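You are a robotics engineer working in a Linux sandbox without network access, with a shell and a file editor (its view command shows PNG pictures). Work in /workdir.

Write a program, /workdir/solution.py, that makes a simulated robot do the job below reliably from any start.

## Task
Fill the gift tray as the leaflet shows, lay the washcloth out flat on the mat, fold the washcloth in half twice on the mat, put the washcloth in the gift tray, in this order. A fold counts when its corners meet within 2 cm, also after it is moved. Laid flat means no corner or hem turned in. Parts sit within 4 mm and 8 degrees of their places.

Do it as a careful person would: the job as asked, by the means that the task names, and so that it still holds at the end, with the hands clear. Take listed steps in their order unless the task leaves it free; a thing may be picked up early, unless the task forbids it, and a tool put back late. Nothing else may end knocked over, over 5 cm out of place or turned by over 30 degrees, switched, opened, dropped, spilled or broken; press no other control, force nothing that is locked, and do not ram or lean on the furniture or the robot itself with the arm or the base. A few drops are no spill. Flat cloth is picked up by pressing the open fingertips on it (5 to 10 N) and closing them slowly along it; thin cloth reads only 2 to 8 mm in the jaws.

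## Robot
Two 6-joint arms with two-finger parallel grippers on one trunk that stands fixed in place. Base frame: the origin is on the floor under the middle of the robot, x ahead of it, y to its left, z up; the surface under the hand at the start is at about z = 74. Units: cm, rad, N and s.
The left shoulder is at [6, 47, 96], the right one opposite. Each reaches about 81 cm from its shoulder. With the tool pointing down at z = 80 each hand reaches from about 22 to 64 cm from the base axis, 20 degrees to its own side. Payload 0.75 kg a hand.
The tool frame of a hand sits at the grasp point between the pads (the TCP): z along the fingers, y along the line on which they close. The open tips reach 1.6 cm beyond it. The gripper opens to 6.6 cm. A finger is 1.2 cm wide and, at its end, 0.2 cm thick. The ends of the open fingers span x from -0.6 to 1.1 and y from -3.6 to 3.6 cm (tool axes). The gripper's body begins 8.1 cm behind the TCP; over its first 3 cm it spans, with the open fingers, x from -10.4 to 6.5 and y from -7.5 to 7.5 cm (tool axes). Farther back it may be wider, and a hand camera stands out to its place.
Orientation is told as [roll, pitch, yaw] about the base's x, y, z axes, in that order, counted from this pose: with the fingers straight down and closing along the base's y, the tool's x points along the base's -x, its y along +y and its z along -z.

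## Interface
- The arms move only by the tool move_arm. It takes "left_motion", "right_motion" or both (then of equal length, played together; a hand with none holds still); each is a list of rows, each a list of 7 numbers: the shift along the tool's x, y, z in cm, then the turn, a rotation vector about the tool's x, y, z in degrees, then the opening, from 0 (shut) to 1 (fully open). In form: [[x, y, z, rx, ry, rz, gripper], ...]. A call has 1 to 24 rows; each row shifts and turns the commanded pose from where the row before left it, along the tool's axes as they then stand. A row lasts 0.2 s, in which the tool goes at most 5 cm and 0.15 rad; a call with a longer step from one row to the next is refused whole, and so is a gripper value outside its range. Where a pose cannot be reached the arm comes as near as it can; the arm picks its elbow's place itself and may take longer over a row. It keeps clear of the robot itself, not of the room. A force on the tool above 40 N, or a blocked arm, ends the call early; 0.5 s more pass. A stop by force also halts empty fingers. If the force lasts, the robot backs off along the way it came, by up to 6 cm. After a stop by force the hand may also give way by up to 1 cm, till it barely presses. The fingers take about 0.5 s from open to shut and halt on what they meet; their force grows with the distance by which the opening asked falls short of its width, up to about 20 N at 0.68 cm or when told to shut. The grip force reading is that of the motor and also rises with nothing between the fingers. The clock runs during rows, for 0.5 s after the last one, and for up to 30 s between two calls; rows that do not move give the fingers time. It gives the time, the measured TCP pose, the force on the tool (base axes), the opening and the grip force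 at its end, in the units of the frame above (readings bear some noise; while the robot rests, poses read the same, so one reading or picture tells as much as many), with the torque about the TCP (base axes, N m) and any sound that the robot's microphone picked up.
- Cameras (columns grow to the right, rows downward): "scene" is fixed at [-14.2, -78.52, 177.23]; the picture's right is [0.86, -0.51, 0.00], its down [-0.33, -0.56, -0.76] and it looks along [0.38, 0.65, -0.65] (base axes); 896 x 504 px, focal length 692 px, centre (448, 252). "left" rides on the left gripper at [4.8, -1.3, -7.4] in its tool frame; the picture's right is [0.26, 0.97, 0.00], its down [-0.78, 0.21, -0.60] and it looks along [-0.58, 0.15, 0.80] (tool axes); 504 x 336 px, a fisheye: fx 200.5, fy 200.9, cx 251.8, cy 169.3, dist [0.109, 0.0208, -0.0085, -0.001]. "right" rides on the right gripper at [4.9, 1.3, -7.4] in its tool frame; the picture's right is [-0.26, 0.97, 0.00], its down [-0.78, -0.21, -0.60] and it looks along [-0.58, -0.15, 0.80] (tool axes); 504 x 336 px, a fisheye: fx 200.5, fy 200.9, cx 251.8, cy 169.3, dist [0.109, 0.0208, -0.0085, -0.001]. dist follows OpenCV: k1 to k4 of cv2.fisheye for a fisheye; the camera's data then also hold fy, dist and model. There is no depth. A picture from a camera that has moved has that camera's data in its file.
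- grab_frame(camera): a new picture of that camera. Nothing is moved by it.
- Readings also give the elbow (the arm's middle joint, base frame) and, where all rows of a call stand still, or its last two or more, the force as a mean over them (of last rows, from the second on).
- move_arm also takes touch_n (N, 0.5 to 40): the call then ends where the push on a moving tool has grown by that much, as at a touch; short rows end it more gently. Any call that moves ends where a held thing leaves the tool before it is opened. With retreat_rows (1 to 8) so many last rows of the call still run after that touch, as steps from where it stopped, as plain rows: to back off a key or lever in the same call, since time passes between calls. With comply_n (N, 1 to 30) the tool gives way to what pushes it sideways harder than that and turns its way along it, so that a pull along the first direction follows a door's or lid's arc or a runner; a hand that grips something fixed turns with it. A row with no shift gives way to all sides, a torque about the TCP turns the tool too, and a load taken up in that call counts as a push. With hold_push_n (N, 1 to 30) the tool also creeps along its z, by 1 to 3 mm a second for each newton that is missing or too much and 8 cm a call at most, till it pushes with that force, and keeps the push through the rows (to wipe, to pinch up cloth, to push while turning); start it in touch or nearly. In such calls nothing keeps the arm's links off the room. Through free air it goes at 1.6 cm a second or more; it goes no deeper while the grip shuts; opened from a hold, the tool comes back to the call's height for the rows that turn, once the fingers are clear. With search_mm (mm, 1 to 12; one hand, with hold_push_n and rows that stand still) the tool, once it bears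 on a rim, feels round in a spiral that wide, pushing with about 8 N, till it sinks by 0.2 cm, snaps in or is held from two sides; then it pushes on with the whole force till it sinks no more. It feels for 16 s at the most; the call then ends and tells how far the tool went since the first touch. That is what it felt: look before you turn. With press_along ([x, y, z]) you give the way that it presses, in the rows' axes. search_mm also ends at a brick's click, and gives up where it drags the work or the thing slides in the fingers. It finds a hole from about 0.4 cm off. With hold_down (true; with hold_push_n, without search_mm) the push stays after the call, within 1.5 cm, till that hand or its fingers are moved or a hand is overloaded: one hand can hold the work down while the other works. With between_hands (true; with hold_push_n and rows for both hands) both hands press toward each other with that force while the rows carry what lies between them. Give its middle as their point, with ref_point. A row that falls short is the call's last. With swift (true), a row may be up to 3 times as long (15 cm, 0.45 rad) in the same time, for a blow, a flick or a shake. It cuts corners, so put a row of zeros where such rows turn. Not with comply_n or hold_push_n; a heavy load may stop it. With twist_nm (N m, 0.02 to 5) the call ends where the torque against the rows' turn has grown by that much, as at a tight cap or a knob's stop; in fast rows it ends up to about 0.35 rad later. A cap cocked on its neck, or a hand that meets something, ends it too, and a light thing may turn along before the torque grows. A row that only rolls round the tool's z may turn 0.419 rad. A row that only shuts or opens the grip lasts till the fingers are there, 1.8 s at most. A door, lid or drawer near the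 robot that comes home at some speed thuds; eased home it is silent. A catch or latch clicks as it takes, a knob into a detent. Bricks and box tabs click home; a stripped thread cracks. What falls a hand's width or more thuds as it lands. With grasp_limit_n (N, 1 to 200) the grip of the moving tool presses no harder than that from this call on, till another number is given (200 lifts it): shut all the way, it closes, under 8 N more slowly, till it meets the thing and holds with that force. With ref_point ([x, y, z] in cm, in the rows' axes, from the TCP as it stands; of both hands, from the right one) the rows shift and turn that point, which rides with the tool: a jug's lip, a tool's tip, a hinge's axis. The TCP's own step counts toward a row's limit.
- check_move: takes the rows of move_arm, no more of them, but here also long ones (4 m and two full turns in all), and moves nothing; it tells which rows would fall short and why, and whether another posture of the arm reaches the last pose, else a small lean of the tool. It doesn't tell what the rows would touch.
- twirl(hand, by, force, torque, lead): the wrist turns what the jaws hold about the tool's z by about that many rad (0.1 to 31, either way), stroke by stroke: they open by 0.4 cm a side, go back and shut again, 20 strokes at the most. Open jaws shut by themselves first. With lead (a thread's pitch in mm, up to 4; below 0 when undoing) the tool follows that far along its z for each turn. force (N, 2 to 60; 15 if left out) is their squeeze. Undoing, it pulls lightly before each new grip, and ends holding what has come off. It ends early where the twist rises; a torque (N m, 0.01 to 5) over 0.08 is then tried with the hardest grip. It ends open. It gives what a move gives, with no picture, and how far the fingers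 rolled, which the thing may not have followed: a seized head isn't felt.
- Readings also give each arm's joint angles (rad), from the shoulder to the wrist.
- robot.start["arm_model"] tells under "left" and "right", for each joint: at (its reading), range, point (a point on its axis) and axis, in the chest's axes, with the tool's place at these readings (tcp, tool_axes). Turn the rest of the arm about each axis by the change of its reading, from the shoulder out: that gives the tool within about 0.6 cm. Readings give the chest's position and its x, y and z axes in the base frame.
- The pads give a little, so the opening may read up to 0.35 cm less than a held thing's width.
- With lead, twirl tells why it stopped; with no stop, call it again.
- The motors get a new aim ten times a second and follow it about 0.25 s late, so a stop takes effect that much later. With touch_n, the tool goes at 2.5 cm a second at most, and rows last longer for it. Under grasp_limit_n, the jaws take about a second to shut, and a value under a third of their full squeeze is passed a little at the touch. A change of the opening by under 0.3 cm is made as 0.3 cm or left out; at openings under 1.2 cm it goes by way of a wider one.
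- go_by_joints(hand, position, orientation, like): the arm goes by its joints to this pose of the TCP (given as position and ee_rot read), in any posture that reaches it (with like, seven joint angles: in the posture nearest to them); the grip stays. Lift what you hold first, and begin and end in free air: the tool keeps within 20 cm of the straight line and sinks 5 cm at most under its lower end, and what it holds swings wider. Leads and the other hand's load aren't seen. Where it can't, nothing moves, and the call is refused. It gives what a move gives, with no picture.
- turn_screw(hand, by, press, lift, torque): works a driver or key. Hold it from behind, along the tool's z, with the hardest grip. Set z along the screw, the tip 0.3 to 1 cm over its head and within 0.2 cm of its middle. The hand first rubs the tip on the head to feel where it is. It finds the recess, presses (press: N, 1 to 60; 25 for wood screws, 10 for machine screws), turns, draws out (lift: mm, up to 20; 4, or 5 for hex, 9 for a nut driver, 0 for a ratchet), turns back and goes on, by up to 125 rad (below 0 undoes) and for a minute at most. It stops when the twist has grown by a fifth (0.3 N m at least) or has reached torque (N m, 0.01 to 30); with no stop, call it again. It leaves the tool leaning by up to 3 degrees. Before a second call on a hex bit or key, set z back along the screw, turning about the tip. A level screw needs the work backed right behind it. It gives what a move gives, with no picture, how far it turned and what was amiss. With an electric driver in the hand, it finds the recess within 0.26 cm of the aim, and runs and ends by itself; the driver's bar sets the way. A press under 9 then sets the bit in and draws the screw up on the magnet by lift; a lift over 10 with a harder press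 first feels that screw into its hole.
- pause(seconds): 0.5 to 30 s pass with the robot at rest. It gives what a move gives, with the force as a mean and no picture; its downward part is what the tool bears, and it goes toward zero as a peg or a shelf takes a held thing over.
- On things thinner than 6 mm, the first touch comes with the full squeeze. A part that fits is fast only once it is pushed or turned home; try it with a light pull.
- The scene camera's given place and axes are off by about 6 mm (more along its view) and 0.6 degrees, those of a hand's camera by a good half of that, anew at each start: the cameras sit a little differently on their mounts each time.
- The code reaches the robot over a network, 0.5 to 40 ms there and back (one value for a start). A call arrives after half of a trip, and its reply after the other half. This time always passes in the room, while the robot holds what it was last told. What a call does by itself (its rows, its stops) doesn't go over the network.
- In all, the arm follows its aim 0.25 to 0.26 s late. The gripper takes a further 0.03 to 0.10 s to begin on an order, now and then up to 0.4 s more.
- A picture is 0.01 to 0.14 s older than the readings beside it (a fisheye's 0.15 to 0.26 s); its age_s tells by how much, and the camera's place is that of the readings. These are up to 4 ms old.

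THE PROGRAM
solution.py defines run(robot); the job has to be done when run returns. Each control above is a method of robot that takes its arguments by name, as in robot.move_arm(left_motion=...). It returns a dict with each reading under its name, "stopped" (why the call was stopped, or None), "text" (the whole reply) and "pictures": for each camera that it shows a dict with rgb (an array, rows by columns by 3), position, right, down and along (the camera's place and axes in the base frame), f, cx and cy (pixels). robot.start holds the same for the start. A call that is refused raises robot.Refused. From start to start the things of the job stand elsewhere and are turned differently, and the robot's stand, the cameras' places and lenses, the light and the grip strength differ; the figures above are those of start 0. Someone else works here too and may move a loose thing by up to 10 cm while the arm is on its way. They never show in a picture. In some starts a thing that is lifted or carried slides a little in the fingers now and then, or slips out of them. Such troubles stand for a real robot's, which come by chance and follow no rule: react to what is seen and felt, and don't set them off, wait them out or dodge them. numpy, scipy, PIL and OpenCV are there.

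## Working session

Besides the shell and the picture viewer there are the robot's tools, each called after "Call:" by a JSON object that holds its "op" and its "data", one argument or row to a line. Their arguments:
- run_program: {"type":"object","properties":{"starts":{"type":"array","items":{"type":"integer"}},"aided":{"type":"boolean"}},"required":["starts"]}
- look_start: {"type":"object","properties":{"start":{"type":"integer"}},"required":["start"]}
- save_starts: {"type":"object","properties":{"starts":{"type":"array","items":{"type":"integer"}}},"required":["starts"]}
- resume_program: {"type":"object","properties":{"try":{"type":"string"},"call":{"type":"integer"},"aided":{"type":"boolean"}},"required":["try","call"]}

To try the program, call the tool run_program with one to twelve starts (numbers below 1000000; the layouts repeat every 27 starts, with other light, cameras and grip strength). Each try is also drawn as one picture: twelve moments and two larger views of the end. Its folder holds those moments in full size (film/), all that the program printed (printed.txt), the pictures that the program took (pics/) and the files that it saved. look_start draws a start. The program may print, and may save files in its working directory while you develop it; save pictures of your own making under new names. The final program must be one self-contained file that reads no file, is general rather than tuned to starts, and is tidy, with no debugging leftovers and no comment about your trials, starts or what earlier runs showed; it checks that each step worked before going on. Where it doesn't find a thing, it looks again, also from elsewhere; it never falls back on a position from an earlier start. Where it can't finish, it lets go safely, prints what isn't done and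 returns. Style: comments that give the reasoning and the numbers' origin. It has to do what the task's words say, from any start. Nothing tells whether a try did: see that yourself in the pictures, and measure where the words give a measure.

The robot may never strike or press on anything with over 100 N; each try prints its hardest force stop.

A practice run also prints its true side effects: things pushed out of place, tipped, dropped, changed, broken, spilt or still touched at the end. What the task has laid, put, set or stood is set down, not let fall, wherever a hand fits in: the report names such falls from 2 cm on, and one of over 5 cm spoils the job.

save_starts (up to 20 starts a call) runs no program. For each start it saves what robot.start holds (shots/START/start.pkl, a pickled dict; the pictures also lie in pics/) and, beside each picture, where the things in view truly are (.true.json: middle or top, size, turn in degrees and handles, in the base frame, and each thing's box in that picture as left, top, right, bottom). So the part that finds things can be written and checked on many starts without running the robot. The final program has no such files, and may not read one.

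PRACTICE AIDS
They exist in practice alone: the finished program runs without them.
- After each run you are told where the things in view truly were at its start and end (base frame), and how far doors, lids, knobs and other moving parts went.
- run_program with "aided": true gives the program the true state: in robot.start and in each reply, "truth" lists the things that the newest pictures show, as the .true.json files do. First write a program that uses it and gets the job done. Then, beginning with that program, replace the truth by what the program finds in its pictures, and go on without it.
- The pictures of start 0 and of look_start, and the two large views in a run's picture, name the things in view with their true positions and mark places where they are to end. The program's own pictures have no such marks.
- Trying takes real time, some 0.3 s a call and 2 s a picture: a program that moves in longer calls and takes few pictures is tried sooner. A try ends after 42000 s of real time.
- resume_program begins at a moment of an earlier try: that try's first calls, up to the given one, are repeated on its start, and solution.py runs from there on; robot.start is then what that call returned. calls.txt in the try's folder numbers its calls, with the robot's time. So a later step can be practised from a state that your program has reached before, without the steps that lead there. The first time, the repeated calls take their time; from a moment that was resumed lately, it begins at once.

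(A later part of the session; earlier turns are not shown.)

```bash
cd /workdir && cat src/a_core.py
```

```text
import copy
import itertools

import cv2
import numpy as np
from scipy.ndimage import gaussian_filter1d, minimum_filter1d
from scipy.optimize import least_squares
from scipy.spatial.distance import cdist

TABLE = 74.0      # height of the table top; all heights are calibrated to it
TIP = 1.6         # the fingertips reach this far beyond the TCP
TIPS = np.array([0.4, 0.0, TIP])   # the middle between their ends, in the tool frame
FULL_OPEN = 6.6   # widest opening of the jaws
UP = np.array([0.0, 0.0, 1.0])
DOWN_AXES = np.diag([-1.0, 1.0, -1.0])   # tool axes at roll = pitch = yaw = 0


class Trouble(Exception):
    """A step did not work; the text says which."""


class Lost(Trouble):
    """A move, a grasp or a placing failed in a way that is worth another try."""


# ---------------------------------------------------------------------------
# Poses (4 x 4 matrices, cm; angles named yaw or tilt are in degrees)
# ---------------------------------------------------------------------------

def rot(vector):
    return cv2.Rodrigues(np.array(vector, float))[0]


def rotvec(R):
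    axis = np.array([R[2, 1] - R[1, 2], R[0, 2] - R[2, 0], R[1, 0] - R[0, 1]]) / 2
    sin, cos = np.linalg.norm(axis), (np.trace(R) - 1) / 2
    if cos < -0.9:
        return cv2.Rodrigues(np.ascontiguousarray(R))[0].ravel()
    return axis * (np.arctan2(sin, cos) / sin if sin > 1e-12 else 1.0)


def pose(position=(0, 0, 0), R=None):
    M = np.eye(4)
    M[:3, 3] = position
    if R is not None:
        M[:3, :3] = R
    return M


def spin(yaw):
    return rot(UP * np.radians(yaw))


def upright(x, y, z, yaw):
    return pose((x, y, z), spin(yaw))


def yaw_of(M):
    return bearing(M[:2, 0])


def bearing(v):
    return np.degrees(np.arctan2(v[1], v[0]))


def heading(yaw):
    return spin(yaw)[:, 0]


def wrap(angle, period=360.0):
    return (angle + period / 2) % period - period / 2


def unit(v):
    return v / np.maximum(np.linalg.norm(v, axis=-1, keepdims=True), 1e-9)


def norm(v):
    return np.linalg.norm(v, axis=-1)


def inv(M):
    return pose(-M[:3, :3].T @ M[:3, 3], M[:3, :3].T)


def apply(M, points):
    return np.asarray(points, float) @ M[:3, :3].T + M[:3, 3]


def from_six(v):
    return pose(v[:3], rot(v[3:]))


def to_six(M):
    return np.r_[M[:3, 3], rotvec(M[:3, :3])]


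def shifted(M, by):
    return pose(M[:3, 3] + by, M[:3, :3])


def raised(M, height):
    return shifted(M, UP * height)


def orthonormal(R):
    u, _, vt = np.linalg.svd(R)
    return u @ vt


def camera_pose(picture):
    axes = np.c_[picture["right"], picture["down"], picture["along"]]
    return pose(picture["position"], orthonormal(axes))


# ---------------------------------------------------------------------------
# Arms
# ---------------------------------------------------------------------------

JOINTS = [0, 1, 3, 4, 5, 6]   # the third of the seven readings is a dummy
HAND_LENGTH = 20.0            # wrist centre to TCP, from the arm model
WRIST_REACH = 59.3            # upper arm 30.6 + forearm 30, less a bend of the elbow
ELBOW_LIMIT = 2.47            # the arm silently stays short of bends over about 2.53 rad
# Friction and gravity leave each joint this far from its aim (rad) after a move
# up (1) or down (-1) its range. They are first values; each arm refines them.
JOINT_LAG = {1: (-0.006, 0.002, 0.0, -0.005, -0.004, -0.008), -1: (0.006, 0.022, 0.02, 0.005, 0.006, 0.008)}
# The robot keeps these corners of the hand (fingers, rail, camera, back; tool
# axes) off its base plate. They and the limits come from check_move's answers.
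HAND_CORNERS = np.array([[x, side * y, z] for side in (1, -1) for x, y, z in (
    (1.5, 3.6, 1.6), (2.2, 4.9, -1.0), (-1.6, 4.9, -1.0), (3.3, 7.4, -4.2), (-3.4, 7.4, -4.2), (6.6, 1.5, -6.4),
    (-9.8, 2.0, -9.5))])
PLATE_FRONT, PLATE_TOP = 18.7, 84.5


class Arm:
    """Kinematics and state of one arm.

    The readings come from the motors and are off by constant joint offsets.
    `nominal` maps joints to the pose that the robot reports and is commanded
    in; `true` maps them to where the hand really is, once calibrated.
    """

    def __init__(self, name, start):
        model = start["arm_model"][name]
        chest = np.array(start["chest position"])
        self.name = name
        self.side = 1 if name == "left" else -1
        self.rest = np.array(model["at"])[JOINTS]
        self.range = np.array(model["range"])[JOINTS]
        self.points = np.array(model["point"])[JOINTS] + chest
        self.axes = unit(np.array(model["axis"])[JOINTS])
        self.home = pose(model["tcp"] + chest, orthonormal(np.array(model["tool_axes"]).T))
        self.shoulder = self.points[1]
        self.errors = np.zeros(18)   # joint offsets, camera mount, arm base
        self.lag = {way: np.array(lag) for way, lag in JOINT_LAG.items()}
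        self.opening, self.view = 1.0, None
        self.read(start)
        self.lose_aim()
        self.mounts = [to_six(inv(self.nominal(self.q)) @ camera_pose(start["pictures"][name]))]

    def read(self, reply):
        roll, pitch, yaw = reply[self.name + "_ee_rot"]
        R = rot([0, 0, yaw]) @ rot([0, pitch, 0]) @ rot([roll, 0, 0]) @ DOWN_AXES
        # The pose is told to 0.1 mm, the joints only to 1 mrad: refine them.
        joints = np.array(reply[self.name + "_joint angles"])[JOINTS]
        self.q = self.invert(pose(reply[self.name + "_position"], R), joints)
        self.force = np.array(reply[self.name + "_contact_force"])
        self.width = reply[self.name + "_gripper_width"]
        self.squeeze = reply[self.name + "_gripper_force"]

    def chain(self, q):
        """Tool pose and its Jacobian by the product of the joints' turns."""
        M, axes, points = np.eye(4), [], []
        for axis, point, angle in zip(self.axes, self.points, q - self.rest):
            axes.append(M[:3, :3] @ axis)
            points.append(apply(M, point))
            R = rot(axis * angle)
            M = M @ pose(point - R @ point, R)
        M = M @ self.home
        return M, np.vstack([np.cross(axes, M[:3, 3] - np.array(points)).T, np.array(axes).T])

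    def nominal(self, q):
        return self.chain(q)[0]

    def invert(self, target, q):
        """Damped Newton steps from q to the joints of a nominal pose."""
        scale = np.r_[1, 1, 1, [HAND_LENGTH] * 3]
        for _ in range(40):
            M, J = self.chain(q)
            miss = scale * np.r_[target[:3, 3] - M[:3, 3], rotvec(target[:3, :3] @ M[:3, :3].T)]
            if np.abs(miss).max() < 1e-3:
                break
            J = J * scale[:, None]
            step = np.linalg.solve(J.T @ J + 0.05 * np.eye(6), J.T @ miss)
            q = q + step / max(1.0, np.abs(step).max() / 0.4)
        return q

    def base(self, errors):
        return pose(self.shoulder) @ from_six(errors[12:]) @ pose(-self.shoulder)

    def true(self, q, errors=None):
        errors = self.errors if errors is None else errors
        return self.base(errors) @ self.nominal(q + errors[:6])

    def mount(self, errors=None):
        """True pose of the camera in the tool frame."""
        errors = self.errors if errors is None else errors
        return from_six(errors[6:12]) @ self.told_mount()

    def told_mount(self):
        return from_six(np.mean(self.mounts, axis=0))

    @property
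    def tool(self):
        return self.true(self.q)

    pose = tool

    def solve(self, target, reach=WRIST_REACH):
        """Joints (elbow up, wrist unflipped) for a true pose, or None."""
        target = inv(self.base(self.errors)) @ target
        wrist = target[:3, 3] - HAND_LENGTH * target[:3, 2] - self.shoulder
        if norm(wrist) > reach:
            return None
        azimuth = np.radians(bearing(wrist))
        q = np.array([azimuth * self.axes[0, 2], 0.3, 1.4, 0.0, 1.2, 0.0])
        sideways = self.nominal(q)[:3, :2].T @ target[:3, 0]
        q[5] = np.arctan2(sideways[1], sideways[0]) * np.sign(self.axes[5] @ self.home[:3, 2])
        q = self.invert(target, q)
        if norm(to_six(inv(self.nominal(q)) @ target)) > 0.02:
            return None
        q = q - self.errors[:6]
        q[5] = wrap(q[5], 2 * np.pi)
        inside = (q > self.range[:, 0] + 0.05) & (q < self.range[:, 1] - 0.05)
        # A nearly straight wrist would make the forearm spin: keep it bent.
        return q if inside.all() and q[4] > 0.15 and abs(q[3]) < 1.4 else None

    def meets_plate(self, M):
        x, y, z = apply(M, HAND_CORNERS).T
        # The arms' own feet stand on the plate and are taller.
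        wall = np.where(np.abs(np.abs(y) - abs(self.shoulder[1])) < 12, PLATE_TOP + 6, PLATE_TOP)
        return ((x < PLATE_FRONT) & (z < wall)).any()

    def can(self, *poses):
        """Whether the arm reaches all these poses with some room to spare."""
        for M in poses:
            q = None if self.meets_plate(M) else self.solve(M, WRIST_REACH - 0.5)
            if q is None or q[2] > ELBOW_LIMIT:
                return False
        return True

    def azimuth(self, point):
        return bearing(np.asarray(point)[:2] - self.shoulder[:2])

    def hand(self, point, yaw, tilt=0.0, lean=None, held=(0, 0, 0)):
        """Tool pose with its point `held` at a place: fingers down and the camera
        looking along yaw, then tilted so that the fingers point toward the
        direction lean (away from the shoulder, if none is given)."""
        lean = self.azimuth(point) if lean is None else lean
        R = rot(np.radians(tilt) * heading(lean - 90)) @ spin(yaw) @ DOWN_AXES
        return pose(np.array(point) - R @ held, R)

    def leaning(self, M, held=(0, 0, 0)):
        """A pose, tilted about a point of the tool as far as the arm needs to reach it."""
        point = apply(M, held)
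        for tilt in np.radians(np.arange(0, 70, 2)):
            R = rot(tilt * heading(self.azimuth(point) - 90)) @ M[:3, :3]
            if norm(point - R @ held - HAND_LENGTH * R[:, 2] - self.shoulder) < WRIST_REACH - 1.5:
                break
        return pose(point - R @ held, R)

    def reaching(self, point, yaw, tilt=0.0, held=(0, 0, 0)):
        return self.leaning(self.hand(point, yaw, tilt, None, held), held)

    def viewing(self, point, distance, yaw, tilt=0.0, ahead=8.0):
        """A pose from which the camera sees a point so many degrees ahead of the
        fingers' direction. The fingers leave -8 to 18 degrees free."""
        for more in range(int(tilt), 75, 3):
            M = self.hand(point, yaw, more)
            sight = rot([0, -np.radians(ahead), 0])[:, 2]
            M[:3, 3] = point - M[:3, :3] @ (distance * sight + self.mount()[:3, 3])
            if self.can(M):
                return M
        return None

    def lose_aim(self):
        """Rows count from the robot's aim, which is unknown at first and after a
        stop or a push. The next long free move shows it again."""
        self.aim, self.lost_aim = self.q - (self.lag[1] + self.lag[-1]) / 2, True

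    def aim_for(self, q, q_from):
        """The aim that friction turns into the joints q, coming from q_from."""
        ways = [q - q_from > 0.002, q - q_from < -0.002]
        return q - np.select(ways, [self.lag[1], self.lag[-1]], self.q - self.aim)

    def learn(self, turned):
        """After a free move, joints that slid show their lag, or else the aim."""
        slid = np.abs(turned) > 0.03
        surplus = (self.q - self.aim - np.where(turned > 0, self.lag[1], self.lag[-1])) * slid
        if self.lost_aim or np.abs(surplus).max() > 0.04:
            self.aim, self.lost_aim = self.aim + surplus, slid.sum() < 5
        else:
            for way in self.lag:
                self.lag[way] += 0.25 * surplus * (np.sign(turned) == way)


def eased(count):
    """Shares of a path after each of so many rows, slower at both ends."""
    middle = np.arange(count) + 0.5
    steps = np.minimum(1.0, np.minimum(middle, count - middle) / 1.5)
    return np.cumsum(steps) / steps.sum()


class Body:
    """Both arms: motion, grip and pictures."""

    def __init__(self, robot):
        self.robot = robot
        self.left, self.right = self.arms = [Arm(name, robot.start) for name in ("left", "right")]
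        self.moved = False
        self.table_colour = {}

    def call(self, control, **arguments):
        try:
            reply = getattr(self.robot, control)(**arguments)
        except self.robot.Refused as refusal:
            raise Trouble(f"{control} was refused: {refusal}") from None
        for arm in self.arms:
            arm.read(reply)
        self.moved = control != "pause"
        return reply

    def pause(self, seconds=0.5):
        self.call("pause", seconds=seconds)

    @staticmethod
    def line(arm, start, end, count):
        """Rows for a straight way of the TCP. The orientation follows the
        joints, so that the wrist turns the way that its range allows."""
        first, last = arm.nominal(start), arm.nominal(end)
        rows, before = [], first
        for share in eased(count):
            M = arm.nominal(start + share * (end - start))
            M[:3, 3] = first[:3, 3] + share * (last[:3, 3] - first[:3, 3])
            rows.append(to_six(inv(before) @ M))
            before = M
        return np.array(rows)

    def play(self, aims, speed=20.0, openings=None, **options):
        """Runs the arms together through their lists of aims; False if stopped."""
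        rows = {arm: [] for arm in aims}
        for leg in range(len(next(iter(aims.values())))):
            for count in itertools.count(1):
                lines = [self.line(arm, ([arm.aim] + way)[leg], way[leg], count) for arm, way in aims.items()]
                steps = np.vstack(lines)
                # A row lasts 0.2 s and may turn by 0.15 rad.
                if norm(steps[:, :3]).max() <= speed * 0.2 and norm(steps[:, 3:]).max() <= 0.145:
                    break
            for arm, steps in zip(aims, lines):
                rows[arm].extend(steps)
        for arm, way in aims.items():
            if openings and arm in openings:
                arm.opening = float(np.clip(openings[arm] / FULL_OPEN, 0, 1))
            rows[arm] = [[*map(float, row[:3]), *map(float, np.degrees(row[3:])), arm.opening]
                         for row in rows[arm]]
            arm.aim = way[-1]
        for first in range(0, len(rows[arm]), 24):
            motions = {arm.name + "_motion": rows[arm][first:first + 24] for arm in aims}
            reply = self.call("move_arm", **motions, **options)
            if reply["stopped"] or "out of reach" in reply["text"]:
                for arm in aims:
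                    arm.lose_aim()
                return False
        return True

    def move_both(self, paths, speed=20.0, openings=None, free=True, **options):
        """Moves hands through lists of true poses; False if stopped on the way.
        `free` says that nothing but a light load acts on the hands at the end."""
        aims, last_start = {}, {}
        for arm, path in paths.items():
            joints = [arm.solve(M, WRIST_REACH + 0.7) for M in path]
            if any(q is None for q in joints):
                raise Lost(f"the {arm.name} hand cannot reach {path[-1][:3, 3].round()}")
            aims[arm] = [arm.aim_for(q, before) for q, before in zip(joints, [arm.q] + joints)]
            last_start[arm] = ([arm.q] + joints)[-2]
        arrived = self.play(aims, speed, openings, **options)
        if arrived and free:
            for arm in paths:
                arm.learn(arm.q - last_start[arm])
        return arrived

    def move(self, arm, *path, speed=20.0, opening=None, **options):
        return self.move_both({arm: path}, speed, None if opening is None else {arm: opening}, **options)

    def creep(self, arm, target, point=(0, 0, 0), within=0.12, tries=3):
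        """Corrects a pose in free air till a point of the tool is where the target
        has it. Every move scatters by about 1 mm, so less is a matter of luck."""
        def miss():
            return norm((apply(arm.tool, point) - apply(target, point)) * (1, 1, 0.5))

        for _ in range(tries):
            if miss() < within:
                break
            self.move(arm, target, speed=5.0)
        return miss()

    def push(self, arm, force, rows, opening=None, **options):
        """Presses straight down with a force for so many rows; then, if an
        opening is given, the jaws go to it while the push lasts."""
        motion = [[0.0] * 6 + [arm.opening]] * rows
        if opening is not None:
            arm.opening = opening / FULL_OPEN
            motion += [[0.0] * 6 + [arm.opening]] * 2
        reply = self.call("move_arm", **{arm.name + "_motion": motion}, hold_push_n=force,
                          press_along=(-arm.tool[2, :3]).tolist(), **options)
        arm.lose_aim()
        return reply

    def grip(self, arms, opening, limit=200):
        """Sets the jaws of one or two hands; the second row lets them settle."""
        arms = arms if isinstance(arms, (list, tuple)) else [arms]
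        for arm in arms:
            arm.opening = float(np.clip(opening / FULL_OPEN, 0, 1))
        motions = {arm.name + "_motion": [[0.0] * 6 + [arm.opening]] * 2 for arm in arms}
        self.call("move_arm", **motions, grasp_limit_n=limit)

    def look(self, arm):
        """A picture from a hand, with the calibrated pose of its camera."""
        if self.moved:
            self.pause()   # pictures are 0.26 s old, and the arm trails by as much
        picture = self.robot.grab_frame(camera=arm.name)["pictures"][arm.name]
        told = camera_pose(picture)
        if len(arm.mounts) < 6:
            arm.mounts.append(to_six(inv(arm.nominal(arm.q)) @ told))
        arm.q = arm.invert(told @ inv(arm.told_mount()), arm.q)
        view = View(picture, arm.tool @ arm.mount(), arm)
        if arm.name not in self.table_colour:
            self.table_colour[arm.name] = view.find_table_colour()
        view.balance(self.table_colour[arm.name])
        arm.view = view
        return view
```

```bash
cd /workdir && cat src/e_bench.py
```

```text
# ---------------------------------------------------------------------------
# Looking for things, moving among them, taking them and setting them down
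# ---------------------------------------------------------------------------

def hand_solids(width, margin):
    """Fingers and body of a hand; the camera stands out at the body's front."""
    return finger_solids(width, margin) + [
        box_solid((-10.4 - margin, -7.5 - margin, -25), (6.5 + margin, 7.5 + margin, -8.1 + margin)),
        box_solid((2, -3.5, -12), (7.0 + margin, 3.5, -6.5 + margin))]


def inside(points, solids):
    return np.any([(points @ solid[:, :3].T <= solid[:, 3]).all(-1) for solid in solids], axis=0)


def backed(M, distance):
    return M @ pose((0, 0, -distance))


class Grip:
    """A way to hold a thing: a point between the fingertips in its frame, the
    direction (yaw) in which the jaws close, what they then read and how far they open
    before, a tilt about the line of closing, and how far the tips reach past the point."""

    def __init__(self, point, closing, width, opening, tilt=0.0, bite=0.0):
        R = rot(np.radians(tilt) * heading(closing)) @ spin(closing - 90) @ DOWN_AXES
        self.tool = pose(point - R @ (TIPS - UP * bite), R)
        self.width, self.opening, self.cost = width, opening, 0.0


# For each shape, best first: the height of the fingertips above its foot, the
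# direction of closing, its width there and the opening. In its place the insert
# stands 1.1 cm above the rim, and the gifts have neighbours along x, but for the
# soap, which has the card along y. The tips end 1.3 cm or more above the insert.
GRIPS = {INSERT: [(2.1, 90, 5.8, 6.6)], REST: [(0.9, 90, 3.2, 5.0)],
         CARD: [(3.4, 90, 0.25, 3.0), (4.6, 0, 6.0, 6.6)], SOAP: [(2.9, 0, 6.0, 6.6), (2.9, 90, 2.2, 4.2)],
         CANDLE: [(2.9, 90, 4.2, 6.2)], BOTTLE: [(3.3, 90, 3.2, 5.2)], BALM: [(3.6, 90, 1.7, 3.8)]}


def grips(shape, places):
    """The grips with level jaws and fingers from above at all of a thing's places,
    the most upright first. Past 50 degrees the hand's body would touch the table."""
    found = []
    for rank, (height, closing, width, opening) in enumerate(GRIPS[shape]):
        # On a thing that lies, the tips reach past its middle as far as the table allows.
        room = apply(places[0], UP * height)[2] - apply(places[0], shape.points)[:, 2].min()
        for flip, tilt in itertools.product((0, 180), range(-90, 91, 5)):
            lean = lean_of(places[0] @ Grip(UP * height, closing + flip, width, opening, tilt).tool)
            bite = min(0.9, room - 0.15 - np.sin(np.radians(lean))) * (lean_of(places[0]) > 45)
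            grip = Grip(UP * height, closing + flip, width, opening, tilt, max(0.0, bite))
            tools = [place @ grip.tool for place in places]
            grip.cost = max(map(lean_of, tools)) / 10 + 10 * rank
            if all(M[2, 2] < 0 and lean_of(M) <= 51 and abs(M[2, 1]) < 0.4 for M in tools):
                found.append(grip)
    return sorted(found, key=lambda grip: grip.cost)


# The arm strays by 2 to 3 mm even on a short way, and the seats leave 1.5 to 2 mm
# in all. So a part comes in tilted and short of its seat: its low side dips in,
# meets the far wall and draws the light tray along, till the high side drops in too.
# The slopes along x and y (degrees) are about two thirds of those that would jam.
ENTRY_SLOPES = {INSERT: (3, 4.5), CARD: (6, 12), SOAP: (7, 7), CANDLE: (10, 10), BOTTLE: (13, 13), BALM: (18, 18)}
ENTRY_SHORT, ENTRY_PAST = 0.28, 0.2


class Entry:
    """A sweep of a part over its seat in a level direction, in the axes of the seat's rim."""

    def __init__(self, shape, way):
        self.way = np.sign(way) if shape.period else unit(way)
        self.slope = np.radians(ENTRY_SLOPES[shape]) * self.way[:2]
        self.start = -ENTRY_SHORT * self.way
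        dips = np.abs(self.slope) * shape.size[:2] / 2
        # A block goes across first, so that its long sides guide it while it goes along.
        self.legs = [self.way * (0, 1, 0), self.way * (1, 0, 0)] if shape.period else [self.way]
        # The height of the foot's middle when it lands, and of its high side above that.
        self.landing, self.dip = (dips[0] - dips[1], dips[0]) if shape.period else (0.0, norm(dips))

    def at(self, place, z, shares=(1, 1)):
        return pose(place * (1, 1, 0) + UP * z, rot(np.cross(UP, np.r_[self.slope * shares, 0])))


# The share of a thing's edge points that a true fit has at least, where it is not 0.45.
LEAST_SHARE = {TRAY: 0.3, CARD: 0.3, INSERT: 0.55}


class Bench(Body):
    """The robot with what it knows of its table."""

    def __init__(self, robot):
        super().__init__(robot)
        self.things = {shape: Thing(shape) for shape in (TRAY, INSERT, REST, CARD, SOAP, CANDLE, BOTTLE, BALM)}
        self.mat = None
        self.cloth_points = np.zeros((0, 3))

    def known(self, *but):
        return [thing for thing in self.things.values() if thing.offset is not None and thing not in but]

    def load(self, arm):
        return [thing for thing in self.known() if thing.rides_on(arm)]

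    def floor(self, point):
        on_mat = np.abs(apply(inv(self.mat), point)[:2]).max() < MAT_HALF
        return MAT_TOP if on_mat else TABLE

    def other(self, arm):
        return self.right if arm is self.left else self.left

    def nearest(self, point):
        return self.left if point[1] > 0 else self.right

    # ---- moving

    def obstacles(self, *but):
        return np.vstack([np.zeros((0, 3))] + [thing.points for thing in self.known(*but)])

    @staticmethod
    def clashes(M, solids, points):
        """Whether solids in the tool frame would hold any of the points at the pose M."""
        return inside(apply(inv(M), points[norm(points - M[:3, 3]) < 22]), solids).any()

    def solids(self, arm, width, margin):
        """The hand and a box round each thing that it carries, in the tool frame."""
        solids = hand_solids(width, margin)
        for thing in self.load(arm):
            to_thing = inv(thing.pose) @ arm.tool
            box = box_solid(thing.shape.low - margin, thing.shape.high + margin)
            solids.append(np.c_[box[:, :3] @ to_thing[:3, :3], box[:, 3] - box[:, :3] @ to_thing[:3, 3]])
        return solids

    def move(self, arm, *path, **options):
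        arrived = super().move(arm, *path, **options)
        self.check_hold(arm)
        return arrived

    def travel(self, arm, goal, opening=None, speed=25.0):
        """Goes up, across and down to a pose. A load goes no higher than it takes to
        clear the things on the way: what slips from a low hand does not fall far."""
        self.make_way(self.other(arm), goal)
        load, start = self.load(arm), arm.tool
        solids = self.solids(arm, max(arm.width, opening or 0), 0.8)
        points = np.vstack([self.obstacles(*load), self.cloth_points])
        lowest = min(start[2, 3], goal[2, 3]) if load else TABLE + 12
        for z in lowest + np.arange(0, 24):
            ends = [M if z <= M[2, 3] else arm.leaning(raised(M, z - M[2, 3])) for M in (start, goal)]
            joints = [arm.solve(M, WRIST_REACH + 0.7) for M in ends]
            if any(q is None for q in joints):
                continue
            way = [pose(ends[0][:3, 3] + share * (ends[1] - ends[0])[:3, 3],
                        arm.true(joints[0] + share * (joints[1] - joints[0]))[:3, :3])
                   for share in np.linspace(0, 1, 24)[1:-1]]
            # Under way the arm sags by up to 1.5 cm more than where it comes to rest.
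            sags = [min(1.5, *(norm((M - end)[:2, 3]) / 3 for end in ends)) for M in way]
            if not any(self.clashes(raised(M, -sag), solids, points) or arm.meets_plate(M) for M, sag in zip(way, sags)):
                break
        path = [M for M, plain in zip(ends, (start, goal)) if M is not plain] + [goal]
        if not self.move(arm, *path, speed=speed, opening=opening):
            raise Lost(f"the {arm.name} hand was stopped on its way")

    def parking(self, arm):
        return arm.reaching((30, arm.side * 38, 102), -arm.side * 50, 10)

    def rise(self, arm):
        """Lifts a low hand straight up, clear of all that stands on the table."""
        above = arm.leaning(raised(arm.tool, TABLE + 13 - arm.tool[2, 3]))
        if arm.tool[2, 3] < TABLE + 11.5 and arm.can(above):
            self.move(arm, above)

    def make_way(self, arm, goal):
        """Parks an empty hand if it is within 32 cm of where the other one is going."""
        near = arm.side * (arm.tool[1, 3] - goal[1, 3]) < 32
        if near and not self.load(arm) and norm(arm.tool[:3, 3] - self.parking(arm)[:3, 3]) > 3:
            self.rise(arm)
            self.move(arm, self.parking(arm), speed=25)

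    # ---- looking

    def area(self):
        """The table within reach; it ends 70 cm either side of the mat."""
        middle = self.mat[1, 3]
        return (19, max(-72, middle - 66)), (68, min(60, middle + 66))

    def survey(self, turn=0.0):
        """Pictures of the whole table from three distances a side. A loaded hand stays."""
        arms = [arm for arm in self.arms if not self.load(arm)]
        views = [self.look(arm) for arm in self.arms if arm not in arms]
        for arm in arms:
            self.rise(arm)
        for x, z, tilt in ((26, 103, 0), (37, 104, 4), (45, 102, 16)):
            paths = {arm: [arm.reaching((x, arm.side * (31 - turn / 3), z), -arm.side * turn, tilt)] for arm in arms}
            self.move_both(paths, 25, {arm: FULL_OPEN for arm in arms})
            views += [self.look(arm) for arm in arms]
        return views

    def views_of(self, arm, point, distance):
        """Pictures of a place from two sides, for depth."""
        views = []
        for turn, ahead in ((-35, 0), (35, 14)):
            M = arm.viewing(point, distance, arm.azimuth(point) + turn, 0, ahead)
            if M is not None:
                aside = shifted(M, heading(arm.azimuth(point) + 90) * turn * distance / 130)
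                self.travel(arm, aside if arm.can(aside) else M, FULL_OPEN)
                views.append(self.look(arm))
        return views

    def spot(self, thing, views, area):
        """Searches pictures for a thing; True if it is there."""
        floors = [TABLE + 0.25]
        insert = self.things[INSERT]
        if thing.shape in POCKETS and insert.carrier is self.things[TRAY]:
            floors += [insert.pose[2, 3] + INSERT_TOP - depth for depth in (0, POCKET_DEPTH)]
        if thing.shape is CARD:
            floors.append(TABLE + 0.9)   # in its rest
        riders = [other for other in self.known() if other.rides_on(thing)]
        last, seat = None if thing.offset is None else thing.pose, None
        host = self.things[TRAY] if thing is insert else insert
        if thing.shape in SEATS and last is not None and host.rides_on(self.things[TRAY]) | (thing is insert):
            seat = host.pose @ SEATS[thing.shape]
            seat = seat if norm((seat - last)[:2, 3]) < 3 else None
        M = search(thing.shape, views, self.known(thing, *riders), area, floors, last, seat)
        if M is None:
            return False
        if thing.offset is not None and thing.shape.period < 360 and M[2, 2] > 0.9:
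            # Of the turns that look alike, the one nearest to the last known is meant.
            change = yaw_of(thing.pose) - yaw_of(M)
            M = M @ upright(0, 0, 0, change - (wrap(change, 180) if thing.shape.period else 0))
        support = self.support(thing, M)
        if lean_of(M) > 60:   # the pictures tell the height of a lying thing less well than its floor does
            floor = support.pose[2, 3] + TRAY_FLOOR if support else self.floor(M[:3, 3])
            M = raised(M, max(0.0, floor - apply(M, thing.shape.points)[:, 2].min()))
        thing.settle(M, support)
        if thing.shape is TRAY and insert.seated:
            any(self.refit(insert, view) for view in views)
        return True

    def support(self, thing, M):
        """The thing that another one stands in, if any."""
        for shape in (INSERT, REST, TRAY) if thing.shape in POCKETS else (TRAY,) if thing.shape is INSERT else ():
            host = self.things[shape]
            if host.offset is not None and (np.abs(apply(inv(host.pose), M[:3, 3])[:2]) < shape.size[:2] / 2).all():
                return host
        return None

    def find(self, thing, places=()):
        """Looks for a thing round its last place, or closely at other likely places,
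        and then over the whole table, twice."""
        low, high = self.area()
        spots = [] if thing.offset is None else [(thing.middle, 30), (thing.middle, 19)]
        for place, distance in spots + [(place, 19) for place in places]:
            place = np.r_[place[:2], TABLE + 2]
            arm = self.nearest(place)
            if self.load(arm):   # the other hand looks across, from well away
                arm, distance = self.other(arm), distance + 22
            views = self.views_of(arm, place, distance)
            if views and self.spot(thing, views, (np.maximum(place[:2] - 16, low), np.minimum(place[:2] + 16, high))):
                return
        for turn in (0, 60):
            if self.spot(thing, self.survey(turn), (low, high)):
                return
        raise Trouble(f"the {thing.name} was not found")

    def refit(self, thing, view, swivels=()):
        """Corrects a thing's pose by a close picture; False if it is not about there.
        A held thing is also tried as if it had swivelled in the jaws by so many degrees."""
        if thing.shape is CARD and isinstance(thing.carrier, Thing):
            thing = thing.carrier   # seen from above, a standing card is a mere line
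        held = isinstance(thing.carrier, Arm)
        spread, axes = (HELD, view.tool) if held else (RESTING, None)
        reaches = (5.0, 11.0, 25.0)
        if thing.shape is TRAY:
            # From close by its pale, parallel edges are mistaken for one another, and
            # the pictures that found it are better. This one only confirms them.
            spread, reaches = np.array(RESTING) / 25, (3.5,)
        fits = []
        while len(fits) < len(reaches) and not any(fit[1] > 0.75 for fit in fits):
            fits.append(fit_shape(thing.shape, thing.pose, [view], self.known(thing), reaches[len(fits)], spread, axes))
        M, share, count = max(fits, key=lambda fit: fit[1])
        for swivel in swivels:
            guess = view.tool @ pose(R=rot([0, np.radians(swivel), 0])) @ thing.offset
            fit = fit_shape(thing.shape, guess, [view], self.known(thing), 14.0, spread, axes)
            if fit[1] > share + 0.08:
                M, share, count = fit
        say("refit", thing.name, "held" * held, to_six(inv(thing.pose) @ M) * [1, 1, 1, 57, 57, 57], round(share, 2), count)
        if share < LEAST_SHARE.get(thing.shape, 0.45) or count < 20:
            return False
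        if thing.shape is INSERT and thing.seated:
            # The insert is a close fit in the tray and far easier to see, so it places both.
            tray = M @ inv(BAY)
            thing.carrier.settle(upright(*tray[:2, 3], M[2, 3] - TRAY_FLOOR, yaw_of(tray)), None)
        else:
            thing.settle(M, thing.carrier)
        return True

    # ---- taking and setting down

    def riders(self, thing):
        return [other for other in self.known() if other.rides_on(thing)]

    def top(self, thing):
        return max(other.points[:, 2].max() for other in [thing] + self.riders(thing))

    def best_grip(self, arm, thing, *places):
        """The cheapest grip that suits all the places, or None. Leaning costs, and so
        does a wrist near the end of its roll, which leaves no room to correct."""
        points, best = self.obstacles(thing, *self.riders(thing)), None
        for grip in grips(thing.shape, places):
            tools = [place @ grip.tool for place in places]
            if best and grip.cost >= best.cost:
                break
            if not all(arm.can(M, backed(M, 4)) for M in tools):
                continue
            if any(self.clashes(M, hand_solids(grip.opening if M is tools[0] else grip.width + 0.8, 0.1), points)
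                   for M in tools):
                continue
            roll = max(abs(arm.solve(M)[5]) for M in tools)
            grip.cost += roll / 10 + 10 * max(0.0, roll - 2.7)
            if not best or grip.cost < best.cost:
                best = grip
        return best

    def check_hold(self, arm):
        """Raises Lost if the thing in a hand has slipped out: the jaws have closed."""
        for thing in self.load(arm):
            if thing.carrier is arm and arm.width < 0.5 * thing.held_width:
                thing.settle(thing.pose, None)
                raise Lost(f"the {thing.name} slipped out of the {arm.name} hand")

    def close_on(self, arm, thing, grip, limit=200):
        """Brings the jaws round a thing and shuts them. Returns the tool's target."""
        depth = self.top(thing) - apply(thing.pose @ grip.tool, TIPS)[2]
        self.travel(arm, arm.leaning(backed(thing.pose @ grip.tool, depth + 2.5)), grip.opening)
        # The last look comes as late as it can, for the thing may have been moved.
        if not self.refit(thing, self.look(arm)):
            raise Lost(f"the {thing.name} is no longer where it was")
        target = thing.pose @ grip.tool
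        self.move(arm, backed(target, depth + 0.7), speed=10)
        self.creep(arm, backed(target, depth + 0.5), TIPS, 0.15, 2)
        self.move(arm, target, speed=3, free=False, touch_n=20)
        say("take", thing.name, apply(inv(target), apply(arm.tool, TIPS)) - TIPS, arm.force)
        if (inv(target) @ arm.tool)[2, 3] > -0.6:
            self.grip(arm, 0, limit)
            say("width", arm.width, arm.squeeze)
            # The pads give by up to 0.35 cm.
            if max(grip.width - 0.5, grip.width / 3) < arm.width < grip.width + 0.25:
                return target
            self.grip(arm, grip.opening)
        self.move(arm, backed(target, depth + 2.0), speed=10)
        raise Lost(f"the {arm.name} hand missed the {thing.name}")

    def take(self, arm, thing, goal):
        """Grips a thing so that it can be set down at the goal, and lifts it clear."""
        grip = self.best_grip(arm, thing, thing.pose, goal)
        if grip is None:
            raise Lost(f"the {arm.name} hand has no grip on the {thing.name}")
        target = self.close_on(arm, thing, grip)
        # A thing that stands in a seat must leave it straight up.
        lift = 2.4 if thing.carrier in (self.things[REST], self.things[INSERT]) else 1.5
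        # Closing centres the thing between the pads, and squares it to them.
        slide = (inv(arm.tool) @ target)[:3, 3] * (1, 0, 1)
        thing.settle(arm.tool @ pose(slide) @ inv(grip.tool), arm)
        thing.held_width = arm.width
        self.move(arm, raised(target, lift), speed=8)

    def let_go(self, arm, thing, carrier):
        """Opens the jaws by no more than neighbours allow, and backs off."""
        thing.settle(thing.pose, carrier)
        self.grip(arm, min(arm.width + 1.4, FULL_OPEN))
        self.move(arm, arm.leaning(backed(arm.tool, self.top(thing) - apply(arm.tool, TIPS)[2] + 2.5)), speed=12)

    def hover(self, arm, thing, goal):
        """Carries a thing to a pose and sees how it now sits in the jaws."""
        self.travel(arm, goal @ inv(thing.offset), speed=18)
        view = self.look(arm)
        self.check_hold(arm)
        self.refit(thing, view)
        return view

    def set_down(self, arm, thing, goal):
        self.hover(arm, thing, raised(goal, 1.5))
        self.move(arm, raised(goal, -0.25) @ inv(thing.offset), speed=6, free=False)
        say("set down", thing.name, to_six(inv(goal) @ thing.pose), arm.force)
        self.let_go(arm, thing, None)
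        thing.settle(shifted(goal, (thing.pose - goal)[:3, 3] * (1, 1, 0)), None)

    def lookout(self, arm, thing, host, mouth):
        """A place near a seat's mouth from where the held thing leaves edges of the
        host in view, both lengthwise and across. Near and low places are preferred."""
        solids, points = self.solids(arm, arm.width, 0.6), self.obstacles(thing)
        stand_in, choices = Thing(thing.shape), [(0.0, (0, 0, 7))]
        for offset in itertools.product((0, -5, 5), (4, -4, 10), (2.5, 7)):
            stand_in.settle(mouth @ pose(offset), None)
            M = stand_in.pose @ inv(thing.offset)
            if arm.can(M) and not self.clashes(M, solids, points):
                edges = visible_edges(host.shape, host.pose, arm.view.moved_to(M), self.known(host, thing) + [stand_in])
                shown = min(45, *np.abs(edges[:, 3:5]).sum(0))
                choices.append((shown - norm(offset) / 2 - 2 * offset[2], offset))
        return mouth @ pose(max(choices)[1])

    def entries(self, arm, thing, host, mouth):
        """The sweeps that the arm can make without touching the parts nearby. It
        strays most along its reach, so those that go that way come first."""
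        inward = host.pose[:3, :3].T @ heading(arm.azimuth(mouth[:3, 3]) + 180) * (1, 1, 0)
        solids, points, found = hand_solids(arm.width, 0.15), self.obstacles(thing), []
        for turn in (0, 180, 90, 270):
            way = spin(turn) @ inward
            if thing.shape is INSERT:
                way[1] = 1.0   # toward the end wall, not the small stops
            entry = Entry(thing.shape, way)
            tools = [mouth @ M @ inv(thing.offset) for M in (entry.at(entry.start, 1.0), entry.at(0.4 * entry.way, -0.5))]
            if arm.can(*tools) and not any(self.clashes(M, solids, points) for M in tools):
                found.append(entry)
        return found

    def sweep(self, arm, thing, mouth, entry, depth):
        """Works a held part into its seat; True if it went all the way down."""
        def go(place, z, shares, speed=1.5):
            self.move(arm, mouth @ entry.at(place, z, shares) @ inv(thing.offset), speed=speed, free=False)
            say("sweep", np.r_[place[:2], z], to_six(inv(mouth) @ thing.pose) * [1, 1, 1, 57, 57, 57], arm.force)
            return (inv(mouth) @ thing.pose)[:3, 3]

        above = mouth @ entry.at(entry.start, entry.dip + 0.5) @ inv(thing.offset)
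        self.travel(arm, raised(above, 0.7), speed=12)
        self.move(arm, above, speed=4)
        self.creep(arm, above, thing.offset[:3, 3], 0.15, 2)
        say("way", entry.way)
        # The arm gives by 1 cm to 8 N, and a part that hangs by one end swivels in the jaws
        # from 5 N on. So the aim lies only 3 mm below the part, and runs ahead of it
        # till friction is overcome.
        aim, shares = entry.start, (1, 1)
        foot = go(aim, entry.landing - 0.3, shares, 2)
        rim = max(0.0, foot[2] - entry.landing)
        for leg in entry.legs:
            if leg is not entry.legs[0]:
                foot = go(aim + 0.2 * entry.legs[0], rim - entry.landing - 0.25, shares)
                aim, shares = foot + 0.1 * entry.legs[0], (1, 0)
            for lead in (0.3, 0.7, 1.1):
                aim = aim + leg * (ENTRY_PAST + lead - aim @ leg)
                foot = go(aim, max(foot[2] - 0.25, -0.7), shares)
                if foot @ leg > ENTRY_PAST - 0.05:
                    break
        # It keeps pushing on, tilted, till the high side is well below the rim.
        for z in (0.55, 0.85):
            aim = aim + 0.25 * entry.way
            foot = go(aim, rim - entry.dip - z, shares)
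            if foot[2] < rim - entry.dip - 0.25:
                foot = go(foot, min(foot[2] - 0.3, -1.1), (0, 0), 2)
                return go(foot, -depth - 0.4, (0, 0), 3)[2] < rim + 0.45 - depth
        return False

    def fit_in(self, arm, thing, host, seat, depth, tries):
        """Puts a held thing into its seat (a pose in the host), so deep below a rim.
        False if it would not go in; it is then still held."""
        def mouth():
            return host.pose @ raised(seat, depth)

        for attempt in range(tries):
            view = self.hover(arm, thing, self.lookout(arm, thing, host, mouth()))
            if not self.refit(host, view):
                self.find(self.things[TRAY])
                self.refit(host, self.hover(arm, thing, self.lookout(arm, thing, host, mouth())))
            entries = self.entries(arm, thing, host, mouth())
            if not entries:
                break
            if self.sweep(arm, thing, mouth(), entries[attempt % len(entries)], depth):
                # The tray has come along: the seat is where the part is.
                tray = self.things[TRAY]
                tray.settle(shifted(tray.pose, (thing.pose - host.pose @ seat)[:3, 3] * (1, 1, 0)), None)
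                self.let_go(arm, thing, host)
                thing.settle(host.pose @ seat, host)
                return True
            # It may have swivelled, so it comes out with room to spare and is looked at.
            height = mouth()[2, 3] + 1.0 + thing.shape.size[0] / 10 - thing.pose[2, 3]
            self.move(arm, arm.leaning(raised(arm.tool, height)), speed=6)
            self.refit(thing, self.look(arm), (-10, 10, -20, 20, -30, 30))
        return False

    def persist(self, thing, step, tries=5):
        """Runs a step on a thing; after a failed grasp it finds the thing and starts over."""
        for _ in range(tries):
            try:
                return step()
            except Lost as reason:
                say("LOST", reason)
                # It may have been moved along with what it stands in.
                tray, rest = self.things[TRAY], self.things[REST]
                if thing.rides_on(tray):
                    self.find(tray)
                sought = rest if thing.rides_on(rest) else thing
                if not isinstance(sought.carrier, Arm):
                    self.find(sought)
        raise Trouble(f"the {thing.name} could not be handled")
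```

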